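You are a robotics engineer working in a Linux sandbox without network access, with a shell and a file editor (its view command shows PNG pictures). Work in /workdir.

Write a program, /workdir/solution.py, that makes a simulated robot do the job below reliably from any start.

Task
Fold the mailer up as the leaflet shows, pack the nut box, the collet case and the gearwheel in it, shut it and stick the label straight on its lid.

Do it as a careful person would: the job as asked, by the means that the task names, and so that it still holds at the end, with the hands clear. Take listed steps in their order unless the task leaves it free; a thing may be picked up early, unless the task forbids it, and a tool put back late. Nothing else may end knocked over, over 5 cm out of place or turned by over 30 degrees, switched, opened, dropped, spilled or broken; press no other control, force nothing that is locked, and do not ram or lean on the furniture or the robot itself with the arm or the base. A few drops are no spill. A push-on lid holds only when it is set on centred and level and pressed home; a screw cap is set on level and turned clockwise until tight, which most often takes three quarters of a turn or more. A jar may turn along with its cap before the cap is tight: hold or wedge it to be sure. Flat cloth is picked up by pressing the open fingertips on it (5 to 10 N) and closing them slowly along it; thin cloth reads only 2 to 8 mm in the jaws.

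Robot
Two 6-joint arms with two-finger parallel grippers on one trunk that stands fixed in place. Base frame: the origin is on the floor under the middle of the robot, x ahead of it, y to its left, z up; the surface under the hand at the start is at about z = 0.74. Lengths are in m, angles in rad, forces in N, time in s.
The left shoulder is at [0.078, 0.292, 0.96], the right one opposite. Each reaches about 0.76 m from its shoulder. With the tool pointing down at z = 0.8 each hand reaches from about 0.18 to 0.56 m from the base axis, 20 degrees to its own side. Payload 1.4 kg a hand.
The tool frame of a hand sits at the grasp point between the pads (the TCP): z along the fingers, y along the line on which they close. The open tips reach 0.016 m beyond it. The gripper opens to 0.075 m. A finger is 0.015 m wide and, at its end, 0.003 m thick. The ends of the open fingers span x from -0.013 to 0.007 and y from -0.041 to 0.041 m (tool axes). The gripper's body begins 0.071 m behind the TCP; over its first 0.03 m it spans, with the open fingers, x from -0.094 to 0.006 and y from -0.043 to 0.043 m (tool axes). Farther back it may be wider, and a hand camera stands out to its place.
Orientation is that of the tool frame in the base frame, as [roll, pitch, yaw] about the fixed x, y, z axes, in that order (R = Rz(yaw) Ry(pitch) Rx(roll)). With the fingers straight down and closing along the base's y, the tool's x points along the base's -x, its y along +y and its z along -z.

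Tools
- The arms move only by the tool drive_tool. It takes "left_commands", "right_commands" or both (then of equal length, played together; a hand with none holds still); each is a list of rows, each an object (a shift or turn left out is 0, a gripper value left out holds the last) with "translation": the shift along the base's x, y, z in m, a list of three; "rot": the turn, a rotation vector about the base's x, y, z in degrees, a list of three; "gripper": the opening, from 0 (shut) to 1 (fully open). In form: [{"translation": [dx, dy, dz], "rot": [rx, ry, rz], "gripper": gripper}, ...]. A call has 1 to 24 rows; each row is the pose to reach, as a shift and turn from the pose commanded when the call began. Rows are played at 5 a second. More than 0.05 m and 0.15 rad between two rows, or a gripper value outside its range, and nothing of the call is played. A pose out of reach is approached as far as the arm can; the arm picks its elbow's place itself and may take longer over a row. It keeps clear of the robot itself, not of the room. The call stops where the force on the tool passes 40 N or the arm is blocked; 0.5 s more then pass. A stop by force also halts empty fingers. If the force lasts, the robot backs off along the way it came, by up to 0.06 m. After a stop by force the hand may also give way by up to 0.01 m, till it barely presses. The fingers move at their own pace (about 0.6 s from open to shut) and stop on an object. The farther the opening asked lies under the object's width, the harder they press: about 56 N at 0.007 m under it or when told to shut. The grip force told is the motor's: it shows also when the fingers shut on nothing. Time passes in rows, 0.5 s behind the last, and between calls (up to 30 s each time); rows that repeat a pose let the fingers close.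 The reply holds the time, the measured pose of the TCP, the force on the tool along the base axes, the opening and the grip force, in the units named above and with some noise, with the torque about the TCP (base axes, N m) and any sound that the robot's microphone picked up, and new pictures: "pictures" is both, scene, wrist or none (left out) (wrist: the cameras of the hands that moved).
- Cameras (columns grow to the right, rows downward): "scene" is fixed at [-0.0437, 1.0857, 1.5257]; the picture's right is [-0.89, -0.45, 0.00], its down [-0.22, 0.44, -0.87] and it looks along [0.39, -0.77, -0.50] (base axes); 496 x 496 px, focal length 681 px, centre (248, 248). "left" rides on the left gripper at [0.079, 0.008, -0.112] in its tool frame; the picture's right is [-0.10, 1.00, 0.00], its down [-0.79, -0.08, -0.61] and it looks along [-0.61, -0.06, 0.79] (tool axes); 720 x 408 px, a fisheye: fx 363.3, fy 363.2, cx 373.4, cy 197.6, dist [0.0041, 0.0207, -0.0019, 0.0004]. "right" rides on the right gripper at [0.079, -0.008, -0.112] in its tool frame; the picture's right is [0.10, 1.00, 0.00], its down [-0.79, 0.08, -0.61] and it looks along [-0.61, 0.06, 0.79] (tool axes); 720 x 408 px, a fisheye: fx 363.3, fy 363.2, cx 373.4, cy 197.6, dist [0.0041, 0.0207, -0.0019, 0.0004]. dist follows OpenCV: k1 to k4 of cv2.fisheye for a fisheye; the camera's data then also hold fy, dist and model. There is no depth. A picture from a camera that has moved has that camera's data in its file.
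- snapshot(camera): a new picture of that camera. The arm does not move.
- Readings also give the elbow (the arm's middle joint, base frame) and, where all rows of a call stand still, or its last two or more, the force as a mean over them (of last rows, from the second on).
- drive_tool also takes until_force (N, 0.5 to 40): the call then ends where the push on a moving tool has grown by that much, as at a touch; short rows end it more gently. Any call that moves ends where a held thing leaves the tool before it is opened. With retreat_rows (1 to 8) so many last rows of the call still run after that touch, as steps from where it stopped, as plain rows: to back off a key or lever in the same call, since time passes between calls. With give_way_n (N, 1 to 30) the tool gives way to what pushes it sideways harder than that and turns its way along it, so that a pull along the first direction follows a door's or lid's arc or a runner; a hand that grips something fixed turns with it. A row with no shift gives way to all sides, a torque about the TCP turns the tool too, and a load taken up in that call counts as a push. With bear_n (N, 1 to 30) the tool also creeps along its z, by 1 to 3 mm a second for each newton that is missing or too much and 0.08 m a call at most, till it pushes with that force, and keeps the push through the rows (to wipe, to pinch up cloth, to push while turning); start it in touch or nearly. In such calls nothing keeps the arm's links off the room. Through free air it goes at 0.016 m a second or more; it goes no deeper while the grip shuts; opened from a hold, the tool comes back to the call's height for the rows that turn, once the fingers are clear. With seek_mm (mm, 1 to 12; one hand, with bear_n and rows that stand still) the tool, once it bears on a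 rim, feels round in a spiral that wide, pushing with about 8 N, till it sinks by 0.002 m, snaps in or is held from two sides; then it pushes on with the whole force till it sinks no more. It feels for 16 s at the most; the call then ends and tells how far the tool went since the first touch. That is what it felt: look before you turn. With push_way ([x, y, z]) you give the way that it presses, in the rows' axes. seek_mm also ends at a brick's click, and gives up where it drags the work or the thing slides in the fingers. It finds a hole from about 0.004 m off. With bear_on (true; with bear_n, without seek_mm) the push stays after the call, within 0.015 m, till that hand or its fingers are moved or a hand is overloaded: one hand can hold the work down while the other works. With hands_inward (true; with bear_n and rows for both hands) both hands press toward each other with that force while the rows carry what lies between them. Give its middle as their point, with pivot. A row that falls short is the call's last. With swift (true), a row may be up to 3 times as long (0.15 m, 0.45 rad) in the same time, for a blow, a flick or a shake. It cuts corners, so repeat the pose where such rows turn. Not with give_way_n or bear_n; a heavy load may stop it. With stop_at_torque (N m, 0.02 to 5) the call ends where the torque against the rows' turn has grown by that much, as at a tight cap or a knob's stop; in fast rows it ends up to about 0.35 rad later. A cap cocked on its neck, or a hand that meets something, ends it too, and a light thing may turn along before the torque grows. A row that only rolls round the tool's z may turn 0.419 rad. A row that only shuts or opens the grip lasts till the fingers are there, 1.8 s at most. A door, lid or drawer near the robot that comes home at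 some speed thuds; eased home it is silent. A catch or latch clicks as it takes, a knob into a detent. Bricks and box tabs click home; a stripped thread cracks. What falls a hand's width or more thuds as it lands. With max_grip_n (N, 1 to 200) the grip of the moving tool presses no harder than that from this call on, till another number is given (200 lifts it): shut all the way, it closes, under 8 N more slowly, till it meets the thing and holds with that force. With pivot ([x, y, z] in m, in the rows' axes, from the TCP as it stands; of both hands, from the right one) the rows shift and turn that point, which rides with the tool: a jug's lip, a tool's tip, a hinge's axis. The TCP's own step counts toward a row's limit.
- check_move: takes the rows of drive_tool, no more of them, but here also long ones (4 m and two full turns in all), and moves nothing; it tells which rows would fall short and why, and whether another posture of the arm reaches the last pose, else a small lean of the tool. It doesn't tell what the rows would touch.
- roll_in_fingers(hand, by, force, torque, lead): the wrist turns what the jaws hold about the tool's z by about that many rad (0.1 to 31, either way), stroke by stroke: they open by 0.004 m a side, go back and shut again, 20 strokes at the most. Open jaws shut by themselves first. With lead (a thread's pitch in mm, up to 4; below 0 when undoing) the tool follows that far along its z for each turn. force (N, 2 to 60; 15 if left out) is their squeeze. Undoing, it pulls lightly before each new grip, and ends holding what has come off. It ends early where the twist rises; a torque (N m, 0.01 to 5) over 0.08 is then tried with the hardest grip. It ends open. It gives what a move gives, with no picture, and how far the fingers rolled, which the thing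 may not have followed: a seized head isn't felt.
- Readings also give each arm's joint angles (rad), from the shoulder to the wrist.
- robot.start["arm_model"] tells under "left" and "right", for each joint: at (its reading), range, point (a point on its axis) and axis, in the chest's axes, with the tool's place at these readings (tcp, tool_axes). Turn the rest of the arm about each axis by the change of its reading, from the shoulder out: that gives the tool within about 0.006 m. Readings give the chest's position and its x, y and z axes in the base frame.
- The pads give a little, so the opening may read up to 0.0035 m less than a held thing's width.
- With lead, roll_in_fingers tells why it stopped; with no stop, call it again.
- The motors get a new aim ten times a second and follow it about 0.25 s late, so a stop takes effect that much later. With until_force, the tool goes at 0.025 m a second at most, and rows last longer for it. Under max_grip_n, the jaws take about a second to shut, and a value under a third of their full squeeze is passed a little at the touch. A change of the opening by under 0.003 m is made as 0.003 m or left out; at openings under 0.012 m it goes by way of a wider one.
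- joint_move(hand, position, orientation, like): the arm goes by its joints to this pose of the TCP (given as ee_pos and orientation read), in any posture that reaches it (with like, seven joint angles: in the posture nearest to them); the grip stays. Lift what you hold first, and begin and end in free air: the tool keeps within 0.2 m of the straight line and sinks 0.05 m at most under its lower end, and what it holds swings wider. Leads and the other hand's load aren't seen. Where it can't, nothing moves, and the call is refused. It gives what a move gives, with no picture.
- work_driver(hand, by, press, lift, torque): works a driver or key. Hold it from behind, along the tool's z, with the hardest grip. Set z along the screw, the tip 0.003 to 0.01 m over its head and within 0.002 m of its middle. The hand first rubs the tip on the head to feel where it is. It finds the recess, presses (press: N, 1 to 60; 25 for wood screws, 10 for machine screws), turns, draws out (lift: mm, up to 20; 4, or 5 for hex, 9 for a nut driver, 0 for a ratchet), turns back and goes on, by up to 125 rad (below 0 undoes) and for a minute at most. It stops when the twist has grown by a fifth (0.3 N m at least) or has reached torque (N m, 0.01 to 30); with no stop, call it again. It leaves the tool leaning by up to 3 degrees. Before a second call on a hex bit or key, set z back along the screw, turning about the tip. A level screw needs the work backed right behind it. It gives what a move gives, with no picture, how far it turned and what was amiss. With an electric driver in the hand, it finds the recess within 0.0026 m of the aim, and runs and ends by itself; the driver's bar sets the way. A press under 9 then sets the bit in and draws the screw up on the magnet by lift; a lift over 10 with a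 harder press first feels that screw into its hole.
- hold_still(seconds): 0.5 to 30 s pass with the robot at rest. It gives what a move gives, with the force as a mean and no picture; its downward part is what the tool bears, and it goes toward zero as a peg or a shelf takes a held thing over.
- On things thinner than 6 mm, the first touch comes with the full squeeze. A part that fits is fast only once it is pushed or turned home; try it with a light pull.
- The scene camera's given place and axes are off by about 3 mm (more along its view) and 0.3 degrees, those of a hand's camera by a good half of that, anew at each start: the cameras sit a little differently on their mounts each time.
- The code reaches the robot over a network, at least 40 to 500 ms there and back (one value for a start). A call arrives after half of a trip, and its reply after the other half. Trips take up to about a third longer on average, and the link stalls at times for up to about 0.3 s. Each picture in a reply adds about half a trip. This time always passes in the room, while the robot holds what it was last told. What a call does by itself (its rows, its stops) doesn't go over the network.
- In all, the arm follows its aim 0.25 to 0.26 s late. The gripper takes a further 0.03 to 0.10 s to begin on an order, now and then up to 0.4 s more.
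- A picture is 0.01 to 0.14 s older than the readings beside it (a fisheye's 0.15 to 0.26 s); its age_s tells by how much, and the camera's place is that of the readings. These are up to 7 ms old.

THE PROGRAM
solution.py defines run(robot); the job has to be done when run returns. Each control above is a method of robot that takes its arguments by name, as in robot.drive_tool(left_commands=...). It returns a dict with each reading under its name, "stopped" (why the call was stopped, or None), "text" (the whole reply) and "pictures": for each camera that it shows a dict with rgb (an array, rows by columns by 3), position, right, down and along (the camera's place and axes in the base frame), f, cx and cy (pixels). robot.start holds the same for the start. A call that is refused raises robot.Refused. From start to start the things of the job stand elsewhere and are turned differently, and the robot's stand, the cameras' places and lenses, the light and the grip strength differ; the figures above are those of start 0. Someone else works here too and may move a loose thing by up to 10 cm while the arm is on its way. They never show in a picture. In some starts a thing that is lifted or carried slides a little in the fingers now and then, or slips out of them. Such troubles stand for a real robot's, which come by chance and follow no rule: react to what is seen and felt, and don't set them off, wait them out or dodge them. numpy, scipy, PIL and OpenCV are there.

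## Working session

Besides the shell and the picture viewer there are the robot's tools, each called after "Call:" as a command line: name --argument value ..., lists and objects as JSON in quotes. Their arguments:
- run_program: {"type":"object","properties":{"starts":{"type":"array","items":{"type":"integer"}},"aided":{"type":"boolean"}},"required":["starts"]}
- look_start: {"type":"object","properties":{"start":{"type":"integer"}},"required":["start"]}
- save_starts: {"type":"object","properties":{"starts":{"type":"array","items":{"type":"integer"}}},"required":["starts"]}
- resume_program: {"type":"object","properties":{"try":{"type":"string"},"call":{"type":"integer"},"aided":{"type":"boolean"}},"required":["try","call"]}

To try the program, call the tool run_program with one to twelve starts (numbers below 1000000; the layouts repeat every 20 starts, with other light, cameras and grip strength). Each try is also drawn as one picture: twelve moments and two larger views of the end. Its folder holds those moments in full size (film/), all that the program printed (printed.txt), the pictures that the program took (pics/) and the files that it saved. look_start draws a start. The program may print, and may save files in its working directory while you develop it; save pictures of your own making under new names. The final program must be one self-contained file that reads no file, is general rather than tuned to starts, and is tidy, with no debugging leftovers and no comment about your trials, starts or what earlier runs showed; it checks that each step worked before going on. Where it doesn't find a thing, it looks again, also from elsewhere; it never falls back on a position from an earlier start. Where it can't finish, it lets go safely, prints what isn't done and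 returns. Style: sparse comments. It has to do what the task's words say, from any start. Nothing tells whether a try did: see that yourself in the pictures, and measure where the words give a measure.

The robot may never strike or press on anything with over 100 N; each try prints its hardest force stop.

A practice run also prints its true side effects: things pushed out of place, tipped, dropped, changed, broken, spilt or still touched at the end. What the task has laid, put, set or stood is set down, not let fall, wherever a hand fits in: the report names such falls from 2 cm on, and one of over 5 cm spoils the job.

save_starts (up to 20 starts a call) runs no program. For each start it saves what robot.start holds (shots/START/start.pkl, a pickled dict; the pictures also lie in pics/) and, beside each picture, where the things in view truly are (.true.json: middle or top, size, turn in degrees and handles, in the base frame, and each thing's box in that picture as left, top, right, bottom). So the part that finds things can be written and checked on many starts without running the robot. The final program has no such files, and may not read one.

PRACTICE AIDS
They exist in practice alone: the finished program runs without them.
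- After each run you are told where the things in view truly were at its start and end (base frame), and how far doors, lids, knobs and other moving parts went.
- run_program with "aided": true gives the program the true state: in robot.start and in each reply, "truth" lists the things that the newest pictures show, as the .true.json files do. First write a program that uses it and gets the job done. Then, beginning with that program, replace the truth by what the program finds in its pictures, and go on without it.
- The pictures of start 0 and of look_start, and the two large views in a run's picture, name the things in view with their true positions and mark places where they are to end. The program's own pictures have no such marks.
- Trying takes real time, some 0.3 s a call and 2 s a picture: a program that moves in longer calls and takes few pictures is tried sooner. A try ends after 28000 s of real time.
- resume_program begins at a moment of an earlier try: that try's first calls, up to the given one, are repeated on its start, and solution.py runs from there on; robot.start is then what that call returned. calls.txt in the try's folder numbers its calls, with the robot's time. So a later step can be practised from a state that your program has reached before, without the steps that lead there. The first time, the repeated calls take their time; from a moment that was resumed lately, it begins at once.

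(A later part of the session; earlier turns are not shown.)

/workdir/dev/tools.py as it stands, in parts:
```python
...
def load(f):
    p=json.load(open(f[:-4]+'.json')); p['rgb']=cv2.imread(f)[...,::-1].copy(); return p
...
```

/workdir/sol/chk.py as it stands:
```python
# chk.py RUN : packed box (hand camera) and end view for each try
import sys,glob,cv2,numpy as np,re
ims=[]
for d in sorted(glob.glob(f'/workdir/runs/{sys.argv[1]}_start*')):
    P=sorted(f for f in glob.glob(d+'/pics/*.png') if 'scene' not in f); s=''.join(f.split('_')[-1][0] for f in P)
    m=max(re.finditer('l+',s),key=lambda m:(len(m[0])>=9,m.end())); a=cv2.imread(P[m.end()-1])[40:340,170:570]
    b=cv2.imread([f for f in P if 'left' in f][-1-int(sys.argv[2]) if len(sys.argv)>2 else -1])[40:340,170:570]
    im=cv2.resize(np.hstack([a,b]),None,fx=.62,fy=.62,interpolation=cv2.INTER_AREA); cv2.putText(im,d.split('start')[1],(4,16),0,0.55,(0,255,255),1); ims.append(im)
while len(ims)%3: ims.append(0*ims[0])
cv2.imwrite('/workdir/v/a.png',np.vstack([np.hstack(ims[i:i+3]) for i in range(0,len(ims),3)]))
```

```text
truly, parts that move: mailer left inner wall turns from 90 (shut) to 0 (open) degrees: -0 at the start, -0.1 to 154.4 on the way, 94.4 at the end; mailer left wall top turns from 90 (shut) to 0 (open) degrees: -0 at the start, -0.1 to 85.5 on the way, 84.9 at the end; mailer left outer wall turns from 90 (shut) to 0 (open) degrees: -0 at the start, -0.1 to 90.4 on the way, 89.6 at the end; mailer left back ear turns from 90 (shut) to 0 (open) degrees: 0 at the start, -23 to 147.3 on the way, 89.5 at the end; mailer left front ear turns from 90 (shut) to 0 (open) degrees: -0 at the start, -19.6 to 138.4 on the way, 89.4 at the end; mailer right outer wall turns from 90 (shut) to 0 (open) degrees: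 -0 at the start, -0 to 90.4 on the way, 89.6 at the end; mailer left lid wing turns from 90 (shut) to 0 (open) degrees: 0 at the start, 0 to 158.5 on the way, 93.2 at the end; mailer right back ear turns from 90 (shut) to 0 (open) degrees: 0 at the start, -23 to 143.3 on the way, 89.5 at the end
The mailer is folded, packed, shut and labelled.

start 118: the program ran to its end; ended at 1993 s after 749 calls; force stops 1, the hardest at 40 N; side effects: none; picture: runs/136_start118/film.png
truly, at the start (base frame, m): mailer middle [0.308, -0.131, 0.741], turned -70.0 degrees; nut box middle [0.366, 0.208, 0.748], turned -102.0 degrees; mailer inside top [0.311, -0.13, 0.743], turned -70.0 degrees; collet case middle [0.431, 0.282, 0.748], turned -81.0 degrees; gearwheel middle [0.289, 0.256, 0.748], turned -105.0 degrees; label middle [0.51, -0.33, 0.806], turned -90.0 degrees; mailer left inner wall middle [0.244, 0.044, 0.741], turned to -0.0 degrees (shut 90.0, open 0.0); mailer front wall middle [0.229, -0.16, 0.741], turned to 0.0 degrees (shut 90.0, open 0.0); mailer left wall top middle [0.256, 0.012, 0.741], turned to -0.0 degrees (shut 90.0, open 0.0); mailer back wall middle [0.387, -0.102, 0.741], turned to -0.0 degrees (shut 90.0, open 0.0); mailer left outer wall middle [0.268, -0.022, 0.741], turned to -0.0 degrees (shut 90.0, open 0.0); mailer left back ear middle [0.35, -0.007, 0.741], turned to 0.0 degrees (shut 90.0, open 0.0); mailer right outer wall middle [0.347, -0.24, 0.741], turned to -0.0 degrees (shut 90.0, open 0.0); mailer left front ear middle [0.195, -0.063, 0.741], turned to -0.0 degrees (shut 90.0, open 0.0); mailer right front ear middle [0.265, -0.256, 0.741], turned to -0.0 degrees (shut 90.0, open 0.0); mailer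 right back ear middle [0.42, -0.199, 0.741], turned to 0.0 degrees (shut 90.0, open 0.0)
truly, at the end (base frame, m): label middle [0.376, -0.115, 0.806], turned -87.0 degrees; mailer left wall top middle [0.372, -0.039, 0.807], turned to 89.4 degrees (shut 90.0, open 0.0); mailer right wall top middle [0.378, -0.199, 0.807], turned to 89.3 degrees (shut 90.0, open 0.0); mailer left outer wall middle [0.372, -0.036, 0.774], turned to 89.6 degrees (shut 90.0, open 0.0); mailer right outer wall middle [0.378, -0.203, 0.774], turned to 89.6 degrees (shut 90.0, open 0.0); mailer left lid wing middle [0.374, -0.047, 0.78], turned to 90.3 degrees (shut 90.0, open 0.0); mailer left inner wall middle [0.372, -0.043, 0.775], turned to 90.0 degrees (shut 90.0, open 0.0); mailer right lid wing middle [0.379, -0.192, 0.78], turned to 89.1 degrees (shut 90.0, open 0.0); mailer right inner wall middle [0.378, -0.196, 0.775], turned to 90.1 degrees (shut 90.0, open 0.0); red gear guard middle [0.29, -0.635, 0.765], turned -90.0 degrees; mailer lid middle [0.375, -0.119, 0.804], turned to 91.5 degrees (shut 90.0, open 0.0); leaflet middle [0.576, 0.256, 0.873], turned -92.0 degrees; mailer front wall middle [0.323, -0.121, 0.774], turned to 89.2 degrees (shut 90.0, open 0.0); mailer tuck flap middle [0.326, -0.121, 0.773], turned to 88.1 degrees (shut 90.0, open 0.0); motor module middle [0.19, -0.631, 0.766], turned -90.0 degrees; mailer back wall middle [0.426, -0.117, 0.774], turned to 91.2 degrees (shut 90.0, open 0.0)
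truly, parts that move: mailer left inner wall turns from 90 (shut) to 0 (open) degrees: -0 at the start, -0.2 to 154.7 on the way, 90 at the end; mailer front wall turns from 90 (shut) to 0 (open) degrees: 0 at the start, 0 to 137.3 on the way, 89.2 at the end; mailer left wall top turns from 90 (shut) to 0 (open) degrees: -0 at the start, -1 to 90.6 on the way, 89.4 at the end; mailer back wall turns from 90 (shut) to 0 (open) degrees: -0 at the start, -0 to 143.4 on the way, 91.2 at the end; mailer left outer wall turns from 90 (shut) to 0 (open) degrees: -0 at the start, -0 to 90.4 on the way, 89.6 at the end; mailer left back ear turns from 90 (shut) to 0 (open) degrees: 0 at the start, -15 to 142.1 on the way, 89.5 at the end; mailer right outer wall turns from 90 (shut) to 0 (open) degrees: -0 at the start, -0 to 90.4 on the way, 89.6 at the end; mailer left front ear turns from 90 (shut) to 0 (open) degrees: -0 at the start, -5.1 to 138.4 on the way, 89.4 at the end
The mailer is folded, packed, shut and labelled.

start 119: the program ran to its end; ended at 1878 s after 691 calls; force stops 0; side effects: none; picture: runs/136_start119/film.png
truly, at the start (base frame, m): mailer middle [0.408, -0.125, 0.741], turned -93.0 degrees; nut box middle [0.47, 0.229, 0.748], turned -7.0 degrees; mailer inside top [0.412, -0.125, 0.743], turned -93.0 degrees; collet case middle [0.367, 0.186, 0.748], turned -90.0 degrees; gearwheel middle [0.328, 0.327, 0.748], turned 47.0 degrees; label middle [0.56, -0.33, 0.806], turned -90.0 degrees; mailer front wall middle [0.324, -0.121, 0.741], turned to 0.0 degrees (shut 90.0, open 0.0); mailer left front ear middle [0.331, -0.018, 0.741], turned to -0.0 degrees (shut 90.0, open 0.0); mailer right front ear middle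 [0.32, -0.223, 0.741], turned to -0.0 degrees (shut 90.0, open 0.0); mailer left inner wall middle [0.418, 0.061, 0.741], turned to -0.0 degrees (shut 90.0, open 0.0); mailer left outer wall middle [0.414, -0.009, 0.741], turned to -0.0 degrees (shut 90.0, open 0.0); mailer right outer wall middle [0.401, -0.241, 0.741], turned to -0.0 degrees (shut 90.0, open 0.0); mailer left wall top middle [0.416, 0.026, 0.741], turned to -0.0 degrees (shut 90.0, open 0.0); mailer back wall middle [0.492, -0.13, 0.741], turned to -0.0 degrees (shut 90.0, open 0.0); mailer right wall top middle [0.399, -0.277, 0.741], turned to -0.0 degrees (shut 90.0, open 0.0); mailer left back ear middle [0.496, -0.027, 0.741], turned to 0.0 degrees (shut 90.0, open 0.0)
truly, at the end (base frame, m): label middle [0.387, -0.109, 0.806], turned -88.0 degrees; mailer right wall top middle [0.39, -0.192, 0.807], turned to 89.3 degrees (shut 90.0, open 0.0); mailer left wall top middle [0.384, -0.031, 0.807], turned to 84.1 degrees (shut 90.0, open 0.0); mailer right outer wall middle [0.39, -0.195, 0.774], turned to 89.6 degrees (shut 90.0, open 0.0); mailer left outer wall middle [0.384, -0.028, 0.774], turned to 89.6 degrees (shut 90.0, open 0.0); mailer right lid wing middle [0.391, -0.184, 0.78], turned to 89.1 degrees (shut 90.0, open 0.0); mailer left inner wall middle [0.384, -0.035, 0.776], turned to 95.2 degrees (shut 90.0, open 0.0); mailer right inner wall middle [0.39, -0.188, 0.775], turned to 90.1 degrees (shut 90.0, open 0.0); red gear guard middle [0.34, -0.634, 0.765], turned -90.0 degrees; mailer lid middle [0.387, -0.112, 0.804], turned to 91.5 degrees (shut 90.0, open 0.0); mailer front wall middle [0.335, -0.113, 0.774], turned to 89.2 degrees (shut 90.0, open 0.0); mailer tuck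 flap middle [0.338, -0.113, 0.773], turned to 88.1 degrees (shut 90.0, open 0.0); motor module middle [0.24, -0.631, 0.766], turned -90.0 degrees; mailer back wall middle [0.438, -0.11, 0.774], turned to 91.2 degrees (shut 90.0, open 0.0); leaflet middle [0.634, 0.255, 0.873], turned -90.0 degrees; spindle gear middle [0.45, -0.693, 0.767], turned 0.0 degrees
truly, parts that move: mailer front wall turns from 90 (shut) to 0 (open) degrees: 0 at the start, 0 to 143.7 on the way, 89.2 at the end; mailer left front ear turns from 90 (shut) to 0 (open) degrees: -0 at the start, -20.2 to 141.2 on the way, 89.4 at the end; mailer right front ear turns from 90 (shut) to 0 (open) degrees: -0 at the start, -20.2 to 135.1 on the way, 89.4 at the end; mailer left inner wall turns from 90 (shut) to 0 (open) degrees: -0 at the start, -0 to 154.6 on the way, 95.2 at the end; mailer left outer wall turns from 90 (shut) to 0 (open) degrees: -0 at the start, -0 to 90.4 on the way, 89.6 at the end; mailer right outer wall turns from 90 (shut) to 0 (open) degrees: -0 at the start, -0 to 90.4 on the way, 89.6 at the end; mailer left wall top turns from 90 (shut) to 0 (open) degrees: -0 at the start, -1 to 85.1 on the way, 84.1 at the end; mailer back wall turns from 90 (shut) to 0 (open) degrees: -0 at the start, -0 to 145.8 on the way, 91.2 at the end
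The mailer is folded, packed, shut and labelled.

start 122: the program ran to its end; ended at 2439 s after 859 calls; force stops 0; side effects: none; picture: runs/136_start122/film.png
truly, at the start (base frame, m): mailer middle [0.296, -0.203, 0.741], turned -60.0 degrees; nut box middle [0.288, 0.187, 0.748], turned -130.0 degrees; mailer inside top [0.299, -0.201, 0.743], turned -60.0 degrees; collet case middle [0.292, 0.31, 0.748], turned -179.0 degrees; gearwheel middle [0.255, 0.098, 0.748], turned 174.0 degrees; label middle [0.46, -0.38, 0.806], turned -90.0 degrees; mailer right outer wall middle [0.354, -0.303, 0.741], turned to -0.0 degrees (shut 90.0, open 0.0); mailer back wall middle [0.368, -0.161, 0.741], turned to -0.0 degrees (shut 90.0, open 0.0); mailer front wall middle [0.223, -0.245, 0.741], turned to 0.0 degrees (shut 90.0, open 0.0); mailer right back ear middle [0.418, -0.25, 0.741], turned to 0.0 degrees (shut 90.0, open 0.0); mailer right front ear middle [0.276, -0.333, 0.741], turned to -0.0 degrees (shut 90.0, open 0.0); mailer right wall top middle [0.372, -0.334, 0.741], turned to -0.0 degrees (shut 90.0, open 0.0); mailer left inner wall middle [0.202, -0.042, 0.741], turned to -0.0 degrees (shut 90.0, open 0.0); mailer left back ear middle [0.315, -0.073, 0.741], turned to 0.0 degrees (shut 90.0, open 0.0); mailer left wall top middle [0.219, -0.072, 0.741], turned to -0.0 degrees (shut 90.0, open 0.0); mailer right inner wall middle [0.389, -0.365, 0.741], turned to -0.0 degrees (shut 90.0, open 0.0)
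truly, at the end (base frame, m): mailer middle [0.393, -0.217, 0.741], turned -89.0 degrees; label middle [0.394, -0.214, 0.806], turned -88.0 degrees; mailer left wall top middle [0.391, -0.137, 0.807], turned to 89.1 degrees (shut 90.0, open 0.0); mailer right wall top middle [0.394, -0.298, 0.807], turned to 88.7 degrees (shut 90.0, open 0.0); mailer left front ear middle [0.362, -0.138, 0.773], turned to 89.4 degrees (shut 90.0, open 0.0); mailer left outer wall middle [0.391, -0.134, 0.774], turned to 89.6 degrees (shut 90.0, open 0.0); mailer right outer wall middle [0.394, -0.301, 0.774], turned to 89.6 degrees (shut 90.0, open 0.0); mailer right lid wing middle [0.396, -0.29, 0.78], turned to 89.1 degrees (shut 90.0, open 0.0); red gear guard middle [0.24, -0.685, 0.765], turned -90.0 degrees; mailer left inner wall middle [0.391, -0.141, 0.775], turned to 90.2 degrees (shut 90.0, open 0.0); mailer left lid wing middle [0.393, -0.147, 0.78], turned to 93.5 degrees (shut 90.0, open 0.0); mailer right inner wall middle [0.394, -0.294, 0.775], turned to 90.7 degrees (shut 90.0, open 0.0); leaflet middle [0.512, 0.216, 0.873], turned -88.0 degrees; mailer lid middle [0.393, -0.217, 0.804], turned to 91.5 degrees (shut 90.0, open 0.0); spindle gear middle [0.35, -0.743, 0.767], turned 0.0 degrees; mailer front wall middle [0.341, -0.218, 0.774], turned to 89.2 degrees (shut 90.0, open 0.0)
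truly, parts that move: mailer right outer wall turns from 90 (shut) to 0 (open) degrees: -0 at the start, -0 to 90.4 on the way, 89.6 at the end; mailer back wall turns from 90 (shut) to 0 (open) degrees: -0 at the start, -0 to 143.4 on the way, 91.2 at the end; mailer front wall turns from 90 (shut) to 0 (open) degrees: 0 at the start, 0 to 141 on the way, 89.2 at the end; mailer right back ear turns from 90 (shut) to 0 (open) degrees: 0 at the start, -15 to 144.3 on the way, 89.5 at the end; mailer right front ear turns from 90 (shut) to 0 (open) degrees: -0 at the start, -13.2 to 135.7 on the way, 89.4 at the end; mailer right wall top turns from 90 (shut) to 0 (open) degrees: -0 at the start, -0 to 91.2 on the way, 88.7 at the end; mailer left inner wall turns from 90 (shut) to 0 (open) degrees: -0 at the start, -0 to 154.4 on the way, 90.2 at the end; mailer left back ear turns from 90 (shut) to 0 (open) degrees: 0 at the start, -15 to 147.4 on the way, 89.5 at the end
The mailer is folded, packed, shut and labelled.

start 130: the program ran to its end; ended at 2353 s after 771 calls; force stops 0; side effects: none; picture: runs/136_start130/film.png
truly, at the start (base frame, m): mailer middle [0.282, 0.015, 0.741], turned -116.0 degrees; nut box middle [0.24, 0.485, 0.748], turned -72.0 degrees; mailer inside top [0.286, 0.013, 0.743], turned -116.0 degrees; collet case middle [0.284, 0.281, 0.748], turned -121.0 degrees; gearwheel middle [0.379, 0.378, 0.748], turned 174.0 degrees; label middle [0.46, -0.23, 0.806], turned -90.0 degrees; mailer right outer wall middle [0.231, -0.089, 0.741], turned to -0.0 degrees (shut 90.0, open 0.0); mailer back wall middle [0.358, -0.023, 0.741], turned to -0.0 degrees (shut 90.0, open 0.0); mailer right back ear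 middle [0.311, -0.114, 0.741], turned to 0.0 degrees (shut 90.0, open 0.0); mailer right wall top middle [0.215, -0.122, 0.741], turned to -0.0 degrees (shut 90.0, open 0.0); mailer front wall middle [0.207, 0.052, 0.741], turned to 0.0 degrees (shut 90.0, open 0.0); mailer right front ear middle [0.163, -0.041, 0.741], turned to -0.0 degrees (shut 90.0, open 0.0); mailer right inner wall middle [0.2, -0.153, 0.741], turned to -0.0 degrees (shut 90.0, open 0.0); mailer lid middle [0.432, -0.059, 0.741], turned to -0.0 degrees (shut 90.0, open 0.0); mailer right lid wing middle [0.389, -0.145, 0.741], turned to 0.0 degrees (shut 90.0, open 0.0); mailer left back ear middle [0.402, 0.07, 0.741], turned to 0.0 degrees (shut 90.0, open 0.0)
truly, at the end (base frame, m): label middle [0.396, -0.059, 0.806], turned -88.0 degrees; mailer right wall top middle [0.398, -0.143, 0.807], turned to 89.6 degrees (shut 90.0, open 0.0); mailer left wall top middle [0.391, 0.018, 0.807], turned to 88.5 degrees (shut 90.0, open 0.0); mailer right outer wall middle [0.398, -0.146, 0.774], turned to 89.6 degrees (shut 90.0, open 0.0); mailer left outer wall middle [0.391, 0.021, 0.774], turned to 89.6 degrees (shut 90.0, open 0.0); red gear guard middle [0.24, -0.535, 0.765], turned -90.0 degrees; mailer right inner wall middle [0.398, -0.139, 0.775], turned to 89.7 degrees (shut 90.0, open 0.0); mailer left inner wall middle [0.391, 0.014, 0.775], turned to 90.9 degrees (shut 90.0, open 0.0); mailer right lid wing middle [0.399, -0.133, 0.78], turned to 94.1 degrees (shut 90.0, open 0.0); leaflet middle [0.538, 0.362, 0.873], turned -88.0 degrees; mailer lid middle [0.395, -0.062, 0.804], turned to 91.5 degrees (shut 90.0, open 0.0); spindle gear middle [0.35, -0.593, 0.767], turned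 0.0 degrees; mailer front wall middle [0.343, -0.065, 0.774], turned to 89.2 degrees (shut 90.0, open 0.0); mailer tuck flap middle [0.346, -0.065, 0.773], turned to 88.1 degrees (shut 90.0, open 0.0); motor module middle [0.14, -0.531, 0.766], turned -90.0 degrees; mailer back wall middle [0.445, -0.06, 0.774], turned to 91.2 degrees (shut 90.0, open 0.0)
truly, parts that move: mailer right outer wall turns from 90 (shut) to 0 (open) degrees: -0 at the start, -0 to 90.4 on the way, 89.6 at the end; mailer back wall turns from 90 (shut) to 0 (open) degrees: -0 at the start, -0 to 143.2 on the way, 91.2 at the end; mailer right back ear turns from 90 (shut) to 0 (open) degrees: 0 at the start, -14.6 to 149.9 on the way, 89.5 at the end; mailer right wall top turns from 90 (shut) to 0 (open) degrees: -0 at the start, -0.1 to 92.1 on the way, 89.6 at the end; mailer front wall turns from 90 (shut) to 0 (open) degrees: 0 at the start, 0 to 146.3 on the way, 89.2 at the end; mailer right front ear turns from 90 (shut) to 0 (open) degrees: -0 at the start, -27.2 to 132.1 on the way, 89.9 at the end; mailer right inner wall turns from 90 (shut) to 0 (open) degrees: -0 at the start, -0.1 to 154.2 on the way, 89.7 at the end; mailer lid turns from 90 (shut) to 0 (open) degrees: -0 at the start, -4.1 to 91.5 on the way, 91.5 at the end
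The mailer is folded, packed, shut and labelled.

start 137: the program ran to its end; ended at 1970 s after 747 calls; force stops 0; side effects: none; picture: runs/136_start137/film.png
truly, at the start (base frame, m): mailer middle [0.286, -0.083, 0.741], turned -90.0 degrees; nut box middle [0.355, 0.318, 0.748], turned -62.0 degrees; mailer inside top [0.29, -0.083, 0.743], turned -90.0 degrees; collet case middle [0.208, 0.142, 0.748], turned -105.0 degrees; gearwheel middle [0.31, 0.182, 0.748], turned -172.0 degrees; label middle [0.46, -0.33, 0.806], turned -90.0 degrees; mailer left inner wall middle [0.287, 0.103, 0.741], turned to -0.0 degrees (shut 90.0, open 0.0); mailer left wall top middle [0.287, 0.068, 0.741], turned to -0.0 degrees (shut 90.0, open 0.0); mailer left outer wall middle [0.287, 0.033, 0.741], turned to -0.0 degrees (shut 90.0, open 0.0); mailer left back ear middle [0.369, 0.019, 0.741], turned to 0.0 degrees (shut 90.0, open 0.0); mailer left front ear middle [0.204, 0.02, 0.741], turned to -0.0 degrees (shut 90.0, open 0.0); mailer front wall middle [0.203, -0.083, 0.741], turned to 0.0 degrees (shut 90.0, open 0.0); mailer left lid wing middle [0.453, 0.011, 0.741], turned to 0.0 degrees (shut 90.0, open 0.0); leaflet middle [0.516, 0.251, 0.873], turned -96.0 degrees; mailer right front ear middle [0.203, -0.185, 0.741], turned to -0.0 degrees (shut 90.0, open 0.0); mailer right outer wall middle [0.285, -0.199, 0.741], turned to -0.0 degrees (shut 90.0, open 0.0)
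truly, at the end (base frame, m): mailer middle [0.382, -0.164, 0.741], turned -88.0 degrees; label middle [0.381, -0.161, 0.806], turned -88.0 degrees; mailer left wall top middle [0.38, -0.084, 0.807], turned to 89.0 degrees (shut 90.0, open 0.0); mailer right wall top middle [0.385, -0.244, 0.807], turned to 89.6 degrees (shut 90.0, open 0.0); mailer left front ear middle [0.35, -0.085, 0.773], turned to 89.4 degrees (shut 90.0, open 0.0); mailer left outer wall middle [0.38, -0.081, 0.774], turned to 89.6 degrees (shut 90.0, open 0.0); red gear guard middle [0.24, -0.634, 0.765], turned -90.0 degrees; mailer left lid wing middle [0.382, -0.092, 0.78], turned to 89.3 degrees (shut 90.0, open 0.0); mailer right outer wall middle [0.385, -0.248, 0.774], turned to 89.6 degrees (shut 90.0, open 0.0); mailer left inner wall middle [0.38, -0.088, 0.775], turned to 90.3 degrees (shut 90.0, open 0.0); mailer right lid wing middle [0.386, -0.236, 0.78], turned to 89.1 degrees (shut 90.0, open 0.0); mailer right inner wall middle [0.385, -0.241, 0.775], turned to 89.8 degrees (shut 90.0, open 0.0); leaflet middle [0.525, 0.258, 0.873], turned -94.0 degrees; mailer lid middle [0.383, -0.164, 0.804], turned to 91.5 degrees (shut 90.0, open 0.0); motor module middle [0.14, -0.631, 0.766], turned -90.0 degrees; spindle gear middle [0.35, -0.693, 0.767], turned 0.0 degrees
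truly, parts that move: mailer left inner wall turns from 90 (shut) to 0 (open) degrees: -0 at the start, -0 to 154.4 on the way, 90.3 at the end; mailer left wall top turns from 90 (shut) to 0 (open) degrees: -0 at the start, -0.1 to 90 on the way, 89 at the end; mailer left outer wall turns from 90 (shut) to 0 (open) degrees: -0 at the start, -0 to 90.4 on the way, 89.6 at the end; mailer left back ear turns from 90 (shut) to 0 (open) degrees: 0 at the start, -15 to 145.8 on the way, 89.5 at the end; mailer left front ear turns from 90 (shut) to 0 (open) degrees: -0 at the start, -14.2 to 139.8 on the way, 89.4 at the end; mailer front wall turns from 90 (shut) to 0 (open) degrees: 0 at the start, 0 to 141.8 on the way, 89.2 at the end; mailer left lid wing turns from 90 (shut) to 0 (open) degrees: 0 at the start, 0 to 152.7 on the way, 89.3 at the end; mailer right front ear turns from 90 (shut) to 0 (open) degrees: -0 at the start, -14.9 to 135.5 on the way, 89.4 at the end
The mailer is folded, packed, shut and labelled.

start 133: the program ran to its end; ended at 2011 s after 702 calls; force stops 0; side effects: none; picture: runs/136_start133/film.png
truly, at the start (base frame, m): mailer middle [0.369, -0.182, 0.741], turned -73.0 degrees; nut box middle [0.381, 0.227, 0.748], turned -13.0 degrees; mailer inside top [0.373, -0.181, 0.743], turned -73.0 degrees; collet case middle [0.452, 0.144, 0.748], turned 104.0 degrees; gearwheel middle [0.428, 0.311, 0.748], turned -2.0 degrees; label middle [0.56, -0.38, 0.806], turned -90.0 degrees; mailer front wall middle [0.29, -0.207, 0.741], turned to 0.0 degrees (shut 90.0, open 0.0); mailer back wall middle [0.45, -0.158, 0.741], turned to -0.0 degrees (shut 90.0, open 0.0); mailer right outer wall middle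 [0.404, -0.293, 0.741], turned to -0.0 degrees (shut 90.0, open 0.0); mailer right front ear middle [0.321, -0.305, 0.741], turned to -0.0 degrees (shut 90.0, open 0.0); mailer right back ear middle [0.479, -0.256, 0.741], turned to 0.0 degrees (shut 90.0, open 0.0); mailer left outer wall middle [0.335, -0.072, 0.741], turned to -0.0 degrees (shut 90.0, open 0.0); mailer right wall top middle [0.414, -0.328, 0.741], turned to -0.0 degrees (shut 90.0, open 0.0); mailer left front ear middle [0.26, -0.109, 0.741], turned to -0.0 degrees (shut 90.0, open 0.0); mailer left back ear middle [0.418, -0.06, 0.741], turned to 0.0 degrees (shut 90.0, open 0.0); mailer left wall top middle [0.324, -0.037, 0.741], turned to -0.0 degrees (shut 90.0, open 0.0)
truly, at the end (base frame, m): mailer middle [0.384, -0.163, 0.741], turned -87.0 degrees; label middle [0.385, -0.161, 0.806], turned -85.0 degrees; mailer left wall top middle [0.38, -0.083, 0.807], turned to 86.6 degrees (shut 90.0, open 0.0); mailer right wall top middle [0.389, -0.243, 0.807], turned to 89.0 degrees (shut 90.0, open 0.0); mailer left front ear middle [0.351, -0.084, 0.773], turned to 89.4 degrees (shut 90.0, open 0.0); mailer left outer wall middle [0.38, -0.079, 0.774], turned to 89.6 degrees (shut 90.0, open 0.0); mailer right outer wall middle [0.389, -0.246, 0.774], turned to 89.6 degrees (shut 90.0, open 0.0); mailer right lid wing middle [0.39, -0.234, 0.78], turned to 90.4 degrees (shut 90.0, open 0.0); mailer left inner wall middle [0.38, -0.086, 0.775], turned to 92.7 degrees (shut 90.0, open 0.0); mailer right inner wall middle [0.389, -0.239, 0.775], turned to 90.4 degrees (shut 90.0, open 0.0); mailer left lid wing middle [0.382, -0.092, 0.78], turned to 92.0 degrees (shut 90.0, open 0.0);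 red gear guard middle [0.34, -0.685, 0.765], turned -90.0 degrees; mailer lid middle [0.385, -0.163, 0.804], turned to 91.5 degrees (shut 90.0, open 0.0); mailer front wall middle [0.333, -0.165, 0.774], turned to 89.2 degrees (shut 90.0, open 0.0); mailer tuck flap middle [0.336, -0.165, 0.773], turned to 88.1 degrees (shut 90.0, open 0.0); motor module middle [0.24, -0.681, 0.766], turned -90.0 degrees
truly, parts that move: mailer front wall turns from 90 (shut) to 0 (open) degrees: 0 at the start, 0 to 143.8 on the way, 89.2 at the end; mailer back wall turns from 90 (shut) to 0 (open) degrees: -0 at the start, -0 to 142.5 on the way, 91.2 at the end; mailer right outer wall turns from 90 (shut) to 0 (open) degrees: -0 at the start, -0 to 90.4 on the way, 89.6 at the end; mailer right front ear turns from 90 (shut) to 0 (open) degrees: -0 at the start, -20.3 to 135.1 on the way, 89.4 at the end; mailer right back ear turns from 90 (shut) to 0 (open) degrees: 0 at the start, -13.1 to 141.1 on the way, 89.5 at the end; mailer left outer wall turns from 90 (shut) to 0 (open) degrees: -0 at the start, -0 to 90.4 on the way, 89.6 at the end; mailer right wall top turns from 90 (shut) to 0 (open) degrees: -0 at the start, -0 to 91.8 on the way, 89 at the end; mailer left front ear turns from 90 (shut) to 0 (open) degrees: -0 at the start, -20.3 to 142.8 on the way, 89.4 at the end
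The mailer is folded, packed, shut and labelled.
```

```bash
cd /workdir/runs/136_start112; grep -n -i -v "^[0-9]* [0-9.]* s [a-z_]*$" calls.txt | head; sed -n '255,578p' calls.txt | awk '{s=substr($4,1,1); if(s=="s") printf "[%s]",$1; else printf "%s",s}'; echo; grep -i -v "^[0-9]* [0-9.]* s [a-z_]*$" ../136_start118/calls.txt | head -3; grep joint_move ../136_start118/calls.txt calls.txt; cd /workdir/sol; python3 chk.py 136
```

```text
dhddd[260]dddddddddddddjddjd[279]dd[282]dddddddddddddhddd[300]d[302]d[304]d[306]ddddddddhddd[319]d[321]d[323]d[325]ddddddddhddd[338]ddddddddddddddddd[356]dd[359]ddddddddddddddddddddd[381]dd[384]dddddddddddddddjddjd[405]dd[408]ddddddddddddhddd[425]d[427]d[429]d[431]ddddddddhddd[444]ddddddddddddddddd[462]dd[465]ddddddddddddddddddddd[487]dd[490]ddddddddddddddhddd[509]d[511]d[513]d[515]ddddddddddhddd[530]d[532]d[534]d[536]dddddddd[545]d[547]d[549]d[551]dddddddddddhddd[567]d[569]d[571]d[573]ddddd
../136_start118/calls.txt:87 211.8 s joint_move
../136_start118/calls.txt:90 219.9 s joint_move
../136_start118/calls.txt:348 918.3 s joint_move
../136_start118/calls.txt:354 930.6 s joint_move
../136_start118/calls.txt:485 1279.2 s joint_move
../136_start118/calls.txt:492 1294.5 s joint_move
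calls.txt:274 716.1 s joint_move
calls.txt:277 724.7 s joint_move
calls.txt:400 1014.3 s joint_move
calls.txt:403 1022.9 s joint_move
```

View /workdir/v/a.png

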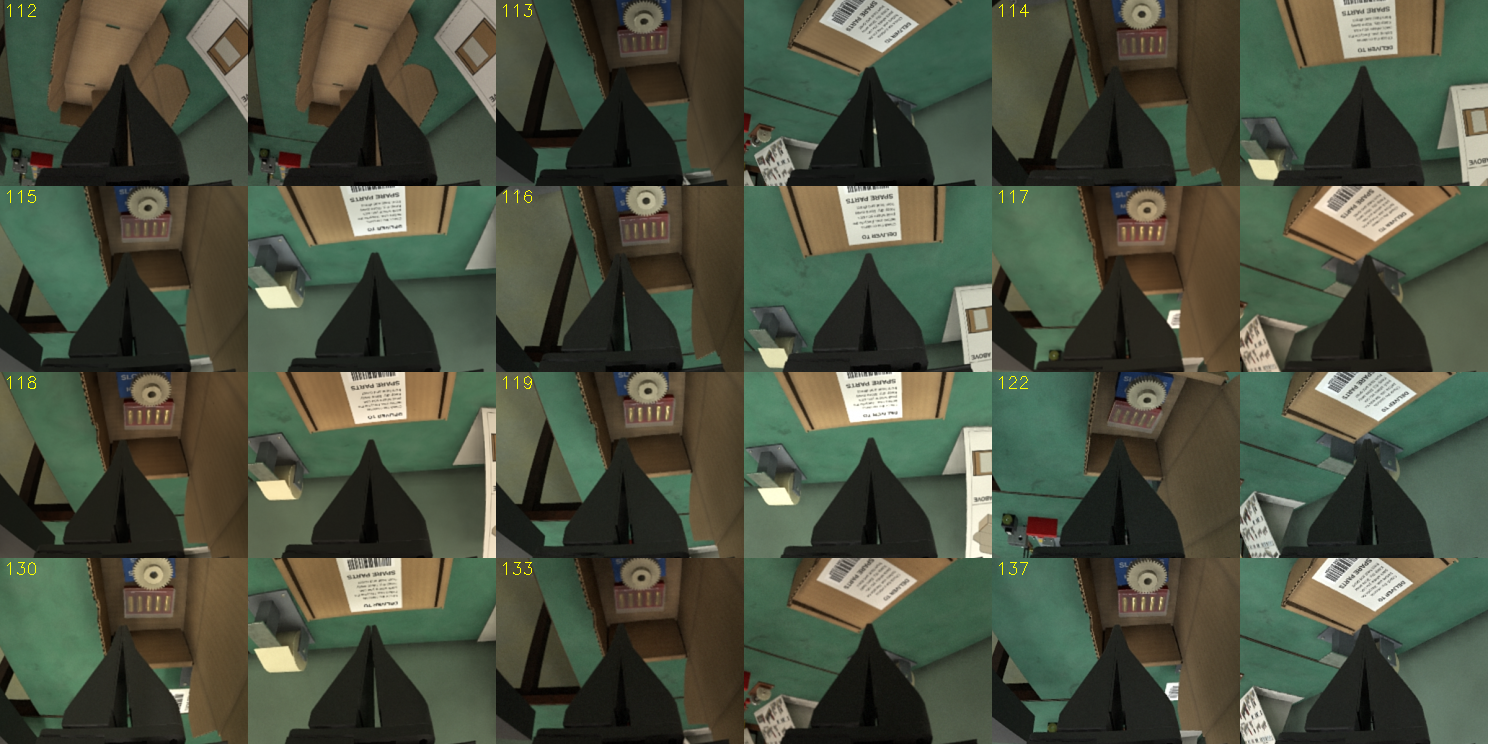

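```bash
cd /workdir/sol; ./mk TMAX=2000 FIX=0 LAST=9 SCENE=0
```

```text
(no output)
```

Call:
run_program --starts '[112,118]' --aided true

```text
start 112: the program ran to its end; ended at 1170 s after 449 calls; force stops 0; side effects: spares box right side is still touched; spares box right inner is still touched; spares box right dust is still touched; spares box right roll is still touched; picture: runs/137_start112/film.png
truly, at the start (base frame, m): mailer middle [0.334, 0.018, 0.741], turned -110.0 degrees; nut box middle [0.424, 0.475, 0.748], turned 154.0 degrees; mailer inside top [0.337, 0.016, 0.743], turned -110.0 degrees; collet case middle [0.298, 0.319, 0.748], turned -47.0 degrees; gearwheel middle [0.412, 0.383, 0.748], turned -169.0 degrees; label middle [0.51, -0.18, 0.806], turned -90.0 degrees; red gear guard middle [0.29, -0.485, 0.765], turned -90.0 degrees; motor module middle [0.19, -0.481, 0.766], turned -90.0 degrees; spindle gear middle [0.4, -0.543, 0.767], turned 0.0 degrees; headstock middle [0.219, -0.575, 0.776], turned -90.0 degrees; mailer right inner wall middle [0.27, -0.158, 0.741], turned to -0.0 degrees (shut 90.0, open 0.0); mailer right wall top middle [0.281, -0.125, 0.741], turned to -0.0 degrees (shut 90.0, open 0.0); chuck spindle middle [0.4, -0.629, 0.767], turned -2.0 degrees; mailer right back ear middle [0.376, -0.107, 0.741], turned to 0.0 degrees (shut 90.0, open 0.0); mailer right outer wall middle [0.294, -0.091, 0.741], turned to -0.0 degrees (shut 90.0, open 0.0); mailer right lid wing middle [0.457, -0.129, 0.741], turned to 0.0 degrees (shut 90.0, open 0.0)
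truly, at the end (base frame, m): mailer middle [0.376, -0.02, 0.742], turned -88.0 degrees; nut box middle [0.424, 0.475, 0.748], turned 154.0 degrees; mailer inside top [0.38, -0.019, 0.743], turned -88.0 degrees; collet case middle [0.252, 0.358, 0.748], turned -70.0 degrees; gearwheel middle [0.412, 0.383, 0.748], turned -169.0 degrees; label middle [0.51, -0.18, 0.806], turned -90.0 degrees; mailer right outer wall middle [0.379, -0.103, 0.774], turned to 90.4 degrees (shut 90.0, open 0.0); mailer right inner wall middle [0.379, -0.096, 0.775], turned to 88.9 degrees (shut 90.0, open 0.0); mailer right wall top middle [0.379, -0.099, 0.806], turned to 91.6 degrees (shut 90.0, open 0.0); mailer right front ear middle [0.35, -0.101, 0.773], turned to 89.9 degrees (shut 90.0, open 0.0); mailer back wall middle [0.428, -0.017, 0.774], turned to 88.5 degrees (shut 90.0, open 0.0); mailer right lid wing middle [0.433, -0.113, 0.856], turned to 6.1 degrees (shut 90.0, open 0.0); mailer front wall middle [0.324, -0.022, 0.774], turned to 89.3 degrees (shut 90.0, open 0.0); mailer lid middle [0.432, -0.017, 0.856], turned to -1.6 degrees (shut 90.0, open 0.0); mailer left lid wing middle [0.428, 0.078, 0.856], turned to 0.1 degrees (shut 90.0, open 0.0); mailer left wall top middle [0.373, 0.061, 0.807], turned to 89.4 degrees (shut 90.0, open 0.0)
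truly, parts that move: mailer right inner wall turns from 90 (shut) to 0 (open) degrees: -0 at the start, -0 to 154.3 on the way, 88.9 at the end; mailer right wall top turns from 90 (shut) to 0 (open) degrees: -0 at the start, -0 to 91.8 on the way, 91.6 at the end; mailer right back ear turns from 90 (shut) to 0 (open) degrees: 0 at the start, -17.9 to 143.5 on the way, 89.9 at the end; mailer right outer wall turns from 90 (shut) to 0 (open) degrees: -0 at the start, -0 to 90.4 on the way, 90.4 at the end; mailer right lid wing turns from 90 (shut) to 0 (open) degrees: 0 at the start, -0.6 to 54.9 on the way, 6.1 at the end; mailer left inner wall turns from 90 (shut) to 0 (open) degrees: -0 at the start, -0 to 154.8 on the way, 90 at the end; mailer left front ear turns from 90 (shut) to 0 (open) degrees: -0 at the start, -23.2 to 141.9 on the way, 89.4 at the end; mailer left wall top turns from 90 (shut) to 0 (open) degrees: -0 at the start, -0.3 to 90.5 on the way, 89.4 at the end
last t1170 troubles 0

start 118: the program ran to its end; ended at 1177 s after 445 calls; force stops 0; side effects: spares box right side is still touched; spares box right inner is still touched; spares box right dust is still touched; spares box right roll is still touched; picture: runs/137_start118/film.png
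truly, at the start (base frame, m): mailer middle [0.308, -0.131, 0.741], turned -70.0 degrees; nut box middle [0.366, 0.208, 0.748], turned -102.0 degrees; mailer inside top [0.311, -0.13, 0.743], turned -70.0 degrees; collet case middle [0.431, 0.282, 0.748], turned -81.0 degrees; gearwheel middle [0.289, 0.256, 0.748], turned -105.0 degrees; label middle [0.51, -0.33, 0.806], turned -90.0 degrees; mailer left inner wall middle [0.244, 0.044, 0.741], turned to -0.0 degrees (shut 90.0, open 0.0); mailer front wall middle [0.229, -0.16, 0.741], turned to 0.0 degrees (shut 90.0, open 0.0); mailer left wall top middle [0.256, 0.012, 0.741], turned to -0.0 degrees (shut 90.0, open 0.0); mailer back wall middle [0.387, -0.102, 0.741], turned to -0.0 degrees (shut 90.0, open 0.0); mailer left outer wall middle [0.268, -0.022, 0.741], turned to -0.0 degrees (shut 90.0, open 0.0); mailer left back ear middle [0.35, -0.007, 0.741], turned to 0.0 degrees (shut 90.0, open 0.0); mailer right outer wall middle [0.347, -0.24, 0.741], turned to -0.0 degrees (shut 90.0, open 0.0); mailer left front ear middle [0.195, -0.063, 0.741], turned to -0.0 degrees (shut 90.0, open 0.0); mailer right front ear middle [0.265, -0.256, 0.741], turned to -0.0 degrees (shut 90.0, open 0.0); mailer right back ear middle [0.42, -0.199, 0.741], turned to 0.0 degrees (shut 90.0, open 0.0)
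truly, at the end (base frame, m): mailer middle [0.367, -0.166, 0.742], turned -88.0 degrees; nut box middle [0.411, 0.205, 0.748], turned -70.0 degrees; mailer inside top [0.371, -0.166, 0.743], turned -88.0 degrees; collet case middle [0.431, 0.282, 0.748], turned -81.0 degrees; gearwheel middle [0.289, 0.256, 0.748], turned -105.0 degrees; label middle [0.51, -0.33, 0.806], turned -90.0 degrees; mailer right outer wall middle [0.369, -0.249, 0.774], turned to 90.3 degrees (shut 90.0, open 0.0); mailer right inner wall middle [0.369, -0.242, 0.775], turned to 89.0 degrees (shut 90.0, open 0.0); mailer right wall top middle [0.369, -0.245, 0.806], turned to 91.5 degrees (shut 90.0, open 0.0); mailer right front ear middle [0.34, -0.247, 0.773], turned to 89.8 degrees (shut 90.0, open 0.0); mailer back wall middle [0.419, -0.164, 0.774], turned to 88.4 degrees (shut 90.0, open 0.0); mailer right lid wing middle [0.424, -0.26, 0.856], turned to 4.2 degrees (shut 90.0, open 0.0); mailer front wall middle [0.315, -0.167, 0.774], turned to 89.1 degrees (shut 90.0, open 0.0); mailer lid middle [0.423, -0.164, 0.856], turned to -2.3 degrees (shut 90.0, open 0.0); mailer left lid wing middle [0.42, -0.068, 0.856], turned to 0.8 degrees (shut 90.0, open 0.0); mailer left wall top middle [0.364, -0.086, 0.807], turned to 89.8 degrees (shut 90.0, open 0.0)
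truly, parts that move: mailer left inner wall turns from 90 (shut) to 0 (open) degrees: -0 at the start, -0.1 to 154.5 on the way, 89.6 at the end; mailer front wall turns from 90 (shut) to 0 (open) degrees: 0 at the start, 0 to 144.6 on the way, 89.1 at the end; mailer left wall top turns from 90 (shut) to 0 (open) degrees: -0 at the start, -0.2 to 90.4 on the way, 89.8 at the end; mailer back wall turns from 90 (shut) to 0 (open) degrees: -0 at the start, -0 to 143.4 on the way, 88.4 at the end; mailer left outer wall turns from 90 (shut) to 0 (open) degrees: -0 at the start, -0 to 90.4 on the way, 89.6 at the end; mailer left back ear turns from 90 (shut) to 0 (open) degrees: 0 at the start, -14.9 to 145.1 on the way, 89.4 at the end; mailer right outer wall turns from 90 (shut) to 0 (open) degrees: -0 at the start, -0 to 90.4 on the way, 90.3 at the end; mailer left front ear turns from 90 (shut) to 0 (open) degrees: -0 at the start, -22.5 to 137.4 on the way, 89.4 at the end
last t1177 troubles 0
```

```bash
cd /workdir/runs/136_start112; sed -n '205,282p' calls.txt | awk '{printf "%s%s:%.1f ",substr($4,1,1),$1,$2-t; t=$2}'; echo; echo; sed -n '338,408p' calls.txt | awk '{printf "%s%s:%.1f ",substr($4,1,1),$1,$2-t; t=$2}'; echo; cd /workdir/sol; python3 - <<'E'
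import pickle
L=pickle.load(open('/workdir/runs/137_start112/log.pkl','rb'))
print([(a['step'],a['n']) for a in L['acts']])
t=0
a=[a['n'] for a in L['acts'] if a['step']==6]
for c in L['calls']:
    if c['n']>a[-2] and c['n']<a[-1]+26: print(f"{c['tool'][0]}{c['n']}:{c['t']-t:.1f}{c['where'][-1][:5] if c['tool'][0]=='d' else ''}",end=' ')
    t=c['t']
E
```

```text
d205:538.7 d206:5.4 d207:1.6 s208:0.0 d209:5.7 d210:5.4 d211:1.6 d212:5.2 h213:7.5 d214:1.7 d215:1.2 d216:5.4 d217:4.6 s218:0.1 d219:5.7 d220:4.0 d221:1.2 d222:3.4 d223:1.6 d224:5.5 d225:5.2 s226:0.1 d227:5.9 d228:0.8 d229:1.0 d230:2.0 d231:1.6 d232:1.6 d233:3.4 h234:2.5 d235:1.0 d236:2.0 d237:5.2 s238:0.1 d239:5.4 s240:0.1 d241:3.6 s242:0.1 d243:5.6 d244:1.8 d245:1.1 d246:2.8 d247:1.6 d248:1.0 d249:1.6 d250:1.6 d251:1.6 d252:1.6 d253:1.6 d254:1.5 d255:1.4 h256:6.6 d257:2.4 d258:5.4 d259:2.8 s260:0.0 d261:5.8 d262:3.5 d263:1.1 d264:1.8 d265:1.8 d266:1.6 d267:1.6 d268:1.0 d269:1.5 d270:1.3 d271:2.0 d272:1.4 d273:1.8 j274:0.8 d275:5.4 d276:2.4 j277:0.8 d278:5.2 s279:0.1 d280:4.4 d281:4.6 s282:0.1 

s338:871.3 d339:5.8 d340:3.4 d341:1.1 d342:1.8 d343:2.0 d344:1.6 d345:1.6 d346:1.0 d347:1.6 d348:0.9 d349:1.6 d350:2.0 d351:1.6 d352:1.8 d353:5.4 d354:3.0 d355:5.2 s356:0.1 d357:4.5 d358:4.6 s359:0.0 d360:5.1 d361:1.2 d362:1.6 d363:1.7 d364:5.5 d365:2.4 d366:1.2 d367:1.8 d368:2.0 d369:1.6 d370:1.6 d371:1.0 d372:1.5 d373:1.0 d374:1.6 d375:2.0 d376:1.6 d377:1.8 d378:5.4 d379:3.0 d380:5.2 s381:0.1 d382:4.5 d383:4.6 s384:0.1 d385:5.1 d386:1.1 d387:1.6 d388:1.8 d389:5.4 d390:2.4 d391:1.2 d392:1.8 d393:2.0 d394:1.7 d395:1.8 d396:1.4 d397:2.0 d398:1.4 d399:1.8 j400:0.8 d401:5.4 d402:2.4 j403:0.8 d404:5.2 s405:0.1 d406:4.5 d407:4.6 s408:0.1 
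[(0, 0), (1, 20), (2, 33), (2, 75), (3, 93), (3, 130), (3, 156), (4, 176), (5, 208), (6, 218), (6, 232), (6, 248), (6, 265), (6, 278), (6, 291), (7, 318), (8, 351), (9, 361), (9, 379), (9, 398), (9, 411), (9, 425)]
d279:5.9trave d280:4.4trave d281:1.2swing d282:2.8swing d283:1.6follo d284:1.6follo d285:1.6follo d286:1.5follo h287:6.6 d288:2.4swing d289:5.4trave d290:2.2trave s291:0.0 d292:5.7trave d293:3.6trave d294:1.2roll_ d295:2.6roll_ d296:3.0roll_ d297:2.7roll_ d298:1.8roll_ d299:1.0latch d300:2.0latch d301:2.4latch d302:2.0latch d303:1.6latch d304:2.0latch d305:1.6latch d306:3.3latch d307:1.7latch d308:3.4latch d309:1.6latch d310:3.4latch d311:2.0latch d312:1.4latch d313:1.6latch d314:1.2latch j315:0.8 d316:5.5trave 
```

```bash
cat > /workdir/solution.py <<'E'
def run(robot):
    s=robot.start; print(s.get('stopped')); print(s['text'][:1100])
    for c in('scene','right','left'): robot.snapshot(camera=c)
E
cp /workdir/solution.py /workdir/sol/peek.py
```

```text
(no output)
```

Call:
resume_program --try "136_start112" --call 270 --aided true

```text
start 112: the program ran to its end; ended at 710 s after 3 calls; force stops 1, the hardest at 40 N; side effects: spares box right inner is still touched; picture: runs/138_start112/film.png
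truly, at the start (base frame, m): mailer middle [0.334, 0.018, 0.741], turned -110.0 degrees; nut box middle [0.424, 0.475, 0.748], turned 154.0 degrees; mailer inside top [0.337, 0.016, 0.743], turned -110.0 degrees; collet case middle [0.298, 0.319, 0.748], turned -47.0 degrees; gearwheel middle [0.412, 0.383, 0.748], turned -169.0 degrees; label middle [0.51, -0.18, 0.806], turned -90.0 degrees; red gear guard middle [0.29, -0.485, 0.765], turned -90.0 degrees; motor module middle [0.19, -0.481, 0.766], turned -90.0 degrees; spindle gear middle [0.4, -0.543, 0.767], turned 0.0 degrees; headstock middle [0.219, -0.575, 0.776], turned -90.0 degrees; mailer right inner wall middle [0.27, -0.158, 0.741], turned to -0.0 degrees (shut 90.0, open 0.0); mailer right wall top middle [0.281, -0.125, 0.741], turned to -0.0 degrees (shut 90.0, open 0.0); chuck spindle middle [0.4, -0.629, 0.767], turned -2.0 degrees; mailer right back ear middle [0.376, -0.107, 0.741], turned to 0.0 degrees (shut 90.0, open 0.0); mailer right outer wall middle [0.294, -0.091, 0.741], turned to -0.0 degrees (shut 90.0, open 0.0); mailer right lid wing middle [0.457, -0.129, 0.741], turned to 0.0 degrees (shut 90.0, open 0.0)
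truly, at the end (base frame, m): mailer middle [0.375, 0.091, 0.742], turned -90.0 degrees; nut box middle [0.424, 0.475, 0.748], turned 154.0 degrees; mailer inside top [0.379, 0.091, 0.743], turned -90.0 degrees; collet case middle [0.251, 0.358, 0.748], turned -70.0 degrees; gearwheel middle [0.412, 0.383, 0.748], turned -169.0 degrees; label middle [0.51, -0.18, 0.806], turned -90.0 degrees; mailer right inner wall middle [0.374, -0.064, 0.774], turned to 85.6 degrees (shut 90.0, open 0.0); mailer left outer wall middle [0.375, 0.207, 0.742], turned to 0.5 degrees (shut 90.0, open 0.0); mailer right front ear middle [0.32, -0.011, 0.773], turned to 12.5 degrees (shut 90.0, open 0.0); mailer right wall top middle [0.374, -0.061, 0.742], turned to 4.9 degrees (shut 90.0, open 0.0); mailer left front ear middle [0.312, 0.194, 0.771], turned to -8.8 degrees (shut 90.0, open 0.0); mailer right outer wall middle [0.374, -0.025, 0.742], turned to -0.6 degrees (shut 90.0, open 0.0); mailer left back ear middle [0.432, 0.194, 0.772], turned to -3.8 degrees (shut 90.0, open 0.0); mailer left wall top middle [0.375, 0.243, 0.742], turned to -0.0 degrees (shut 90.0, open 0.0); mailer front wall middle [0.315, 0.091, 0.773], turned to 75.9 degrees (shut 90.0, open 0.0); mailer right back ear middle [0.407, 0.01, 0.776], turned to 86.0 degrees (shut 90.0, open 0.0)
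truly, parts that move: mailer right inner wall turns from 90 (shut) to 0 (open) degrees: -0 at the start, -0 to 154.4 on the way, 85.6 at the end; mailer right wall top turns from 90 (shut) to 0 (open) degrees: -0 at the start, -0 to 19.9 on the way, 4.9 at the end; mailer right back ear turns from 90 (shut) to 0 (open) degrees: 0 at the start, -16.1 to 145.7 on the way, 86 at the end; mailer right outer wall turns from 90 (shut) to 0 (open) degrees: -0 at the start, -7.4 to 5.8 on the way, -0.6 at the end; mailer right lid wing turns from 90 (shut) to 0 (open) degrees: 0 at the start, 0 to 55 on the way, 15.7 at the end; mailer left inner wall turns from 90 (shut) to 0 (open) degrees: -0 at the start, -0 to 0.1 on the way, 0.1 at the end; mailer left front ear turns from 90 (shut) to 0 (open) degrees: -0 at the start, -21.6 to -0 on the way, -8.8 at the end; mailer left wall top turns from 90 (shut) to 0 (open) degrees: -0 at the start, -0.1 to -0 on the way, -0 at the end
None
clock: 710.1
left_ee_pos: [0.3684, 0.1575, 0.7612]
left_orientation: [-3.121, 0.665, 1.604]
left_wrist_force: [0.6, 0.3, 0.5]
left_mean force: [-0.04, 0.48, 0.79]
left_moment: [-0.05, 0.02, 0.01]
left_opening: 0.0
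left_gripper_force: 0.1
left_joint angles: [0.236, 0.511, 0.0, 2.204, 0.246, 0.927, -1.248]
left_elbow: [0.2051, 0.265, 1.19]
right_ee_pos: [0.3508, -0.0509, 0.7998]
right_orientation: [2.866, 0.365, 3.058]
right_wrist_force: [0.6, 0.3, 0.1]
right_mean force: [0.06, 0.31, 0.37]
right_moment: [-0.05, 0.01, 0.0]
right_opening: 0.0
right_gripper_force: 28.5
right_joint angles: [0.648, 0.4, 0.0, 2.159, 0.129, 1.597, 0.674]
right_elbow: [0.1579, -0.226, 1.2029]
right joints allow a turn about the tool's z of: [1.396, -2.793]
chest position: [-0.0, -0.0001, 0.96]
chest axes: [[1.0, 0.0, 0.0], [0.0, 1.0, 0.0], [0.0, 0.0, 1.0]]
stops so far: 1, the hardest at 40 N
```

```bash
cd /workdir/runs/136_start112/pics; python3 - <<'E'
import cv2,glob,numpy as np
F=sorted(glob.glob('*.png')); calls=[int(l.split()[0]) for l in open('../calls.txt') if 'snapshot' in l]
F=[f for f in F if not f.startswith('000')]; M=dict(zip(calls,F)); ims=[]
for n in(208,218,226,238):
    im=cv2.imread(M[n]); cv2.putText(im,f'{n} {M[n]}',(4,16),0,0.55,(0,255,255),1); ims.append(im)
cv2.imwrite('/workdir/v/a.png',np.vstack([np.hstack(ims[:2]),np.hstack(ims[2:])]))
E
```

```text
(no output)
```

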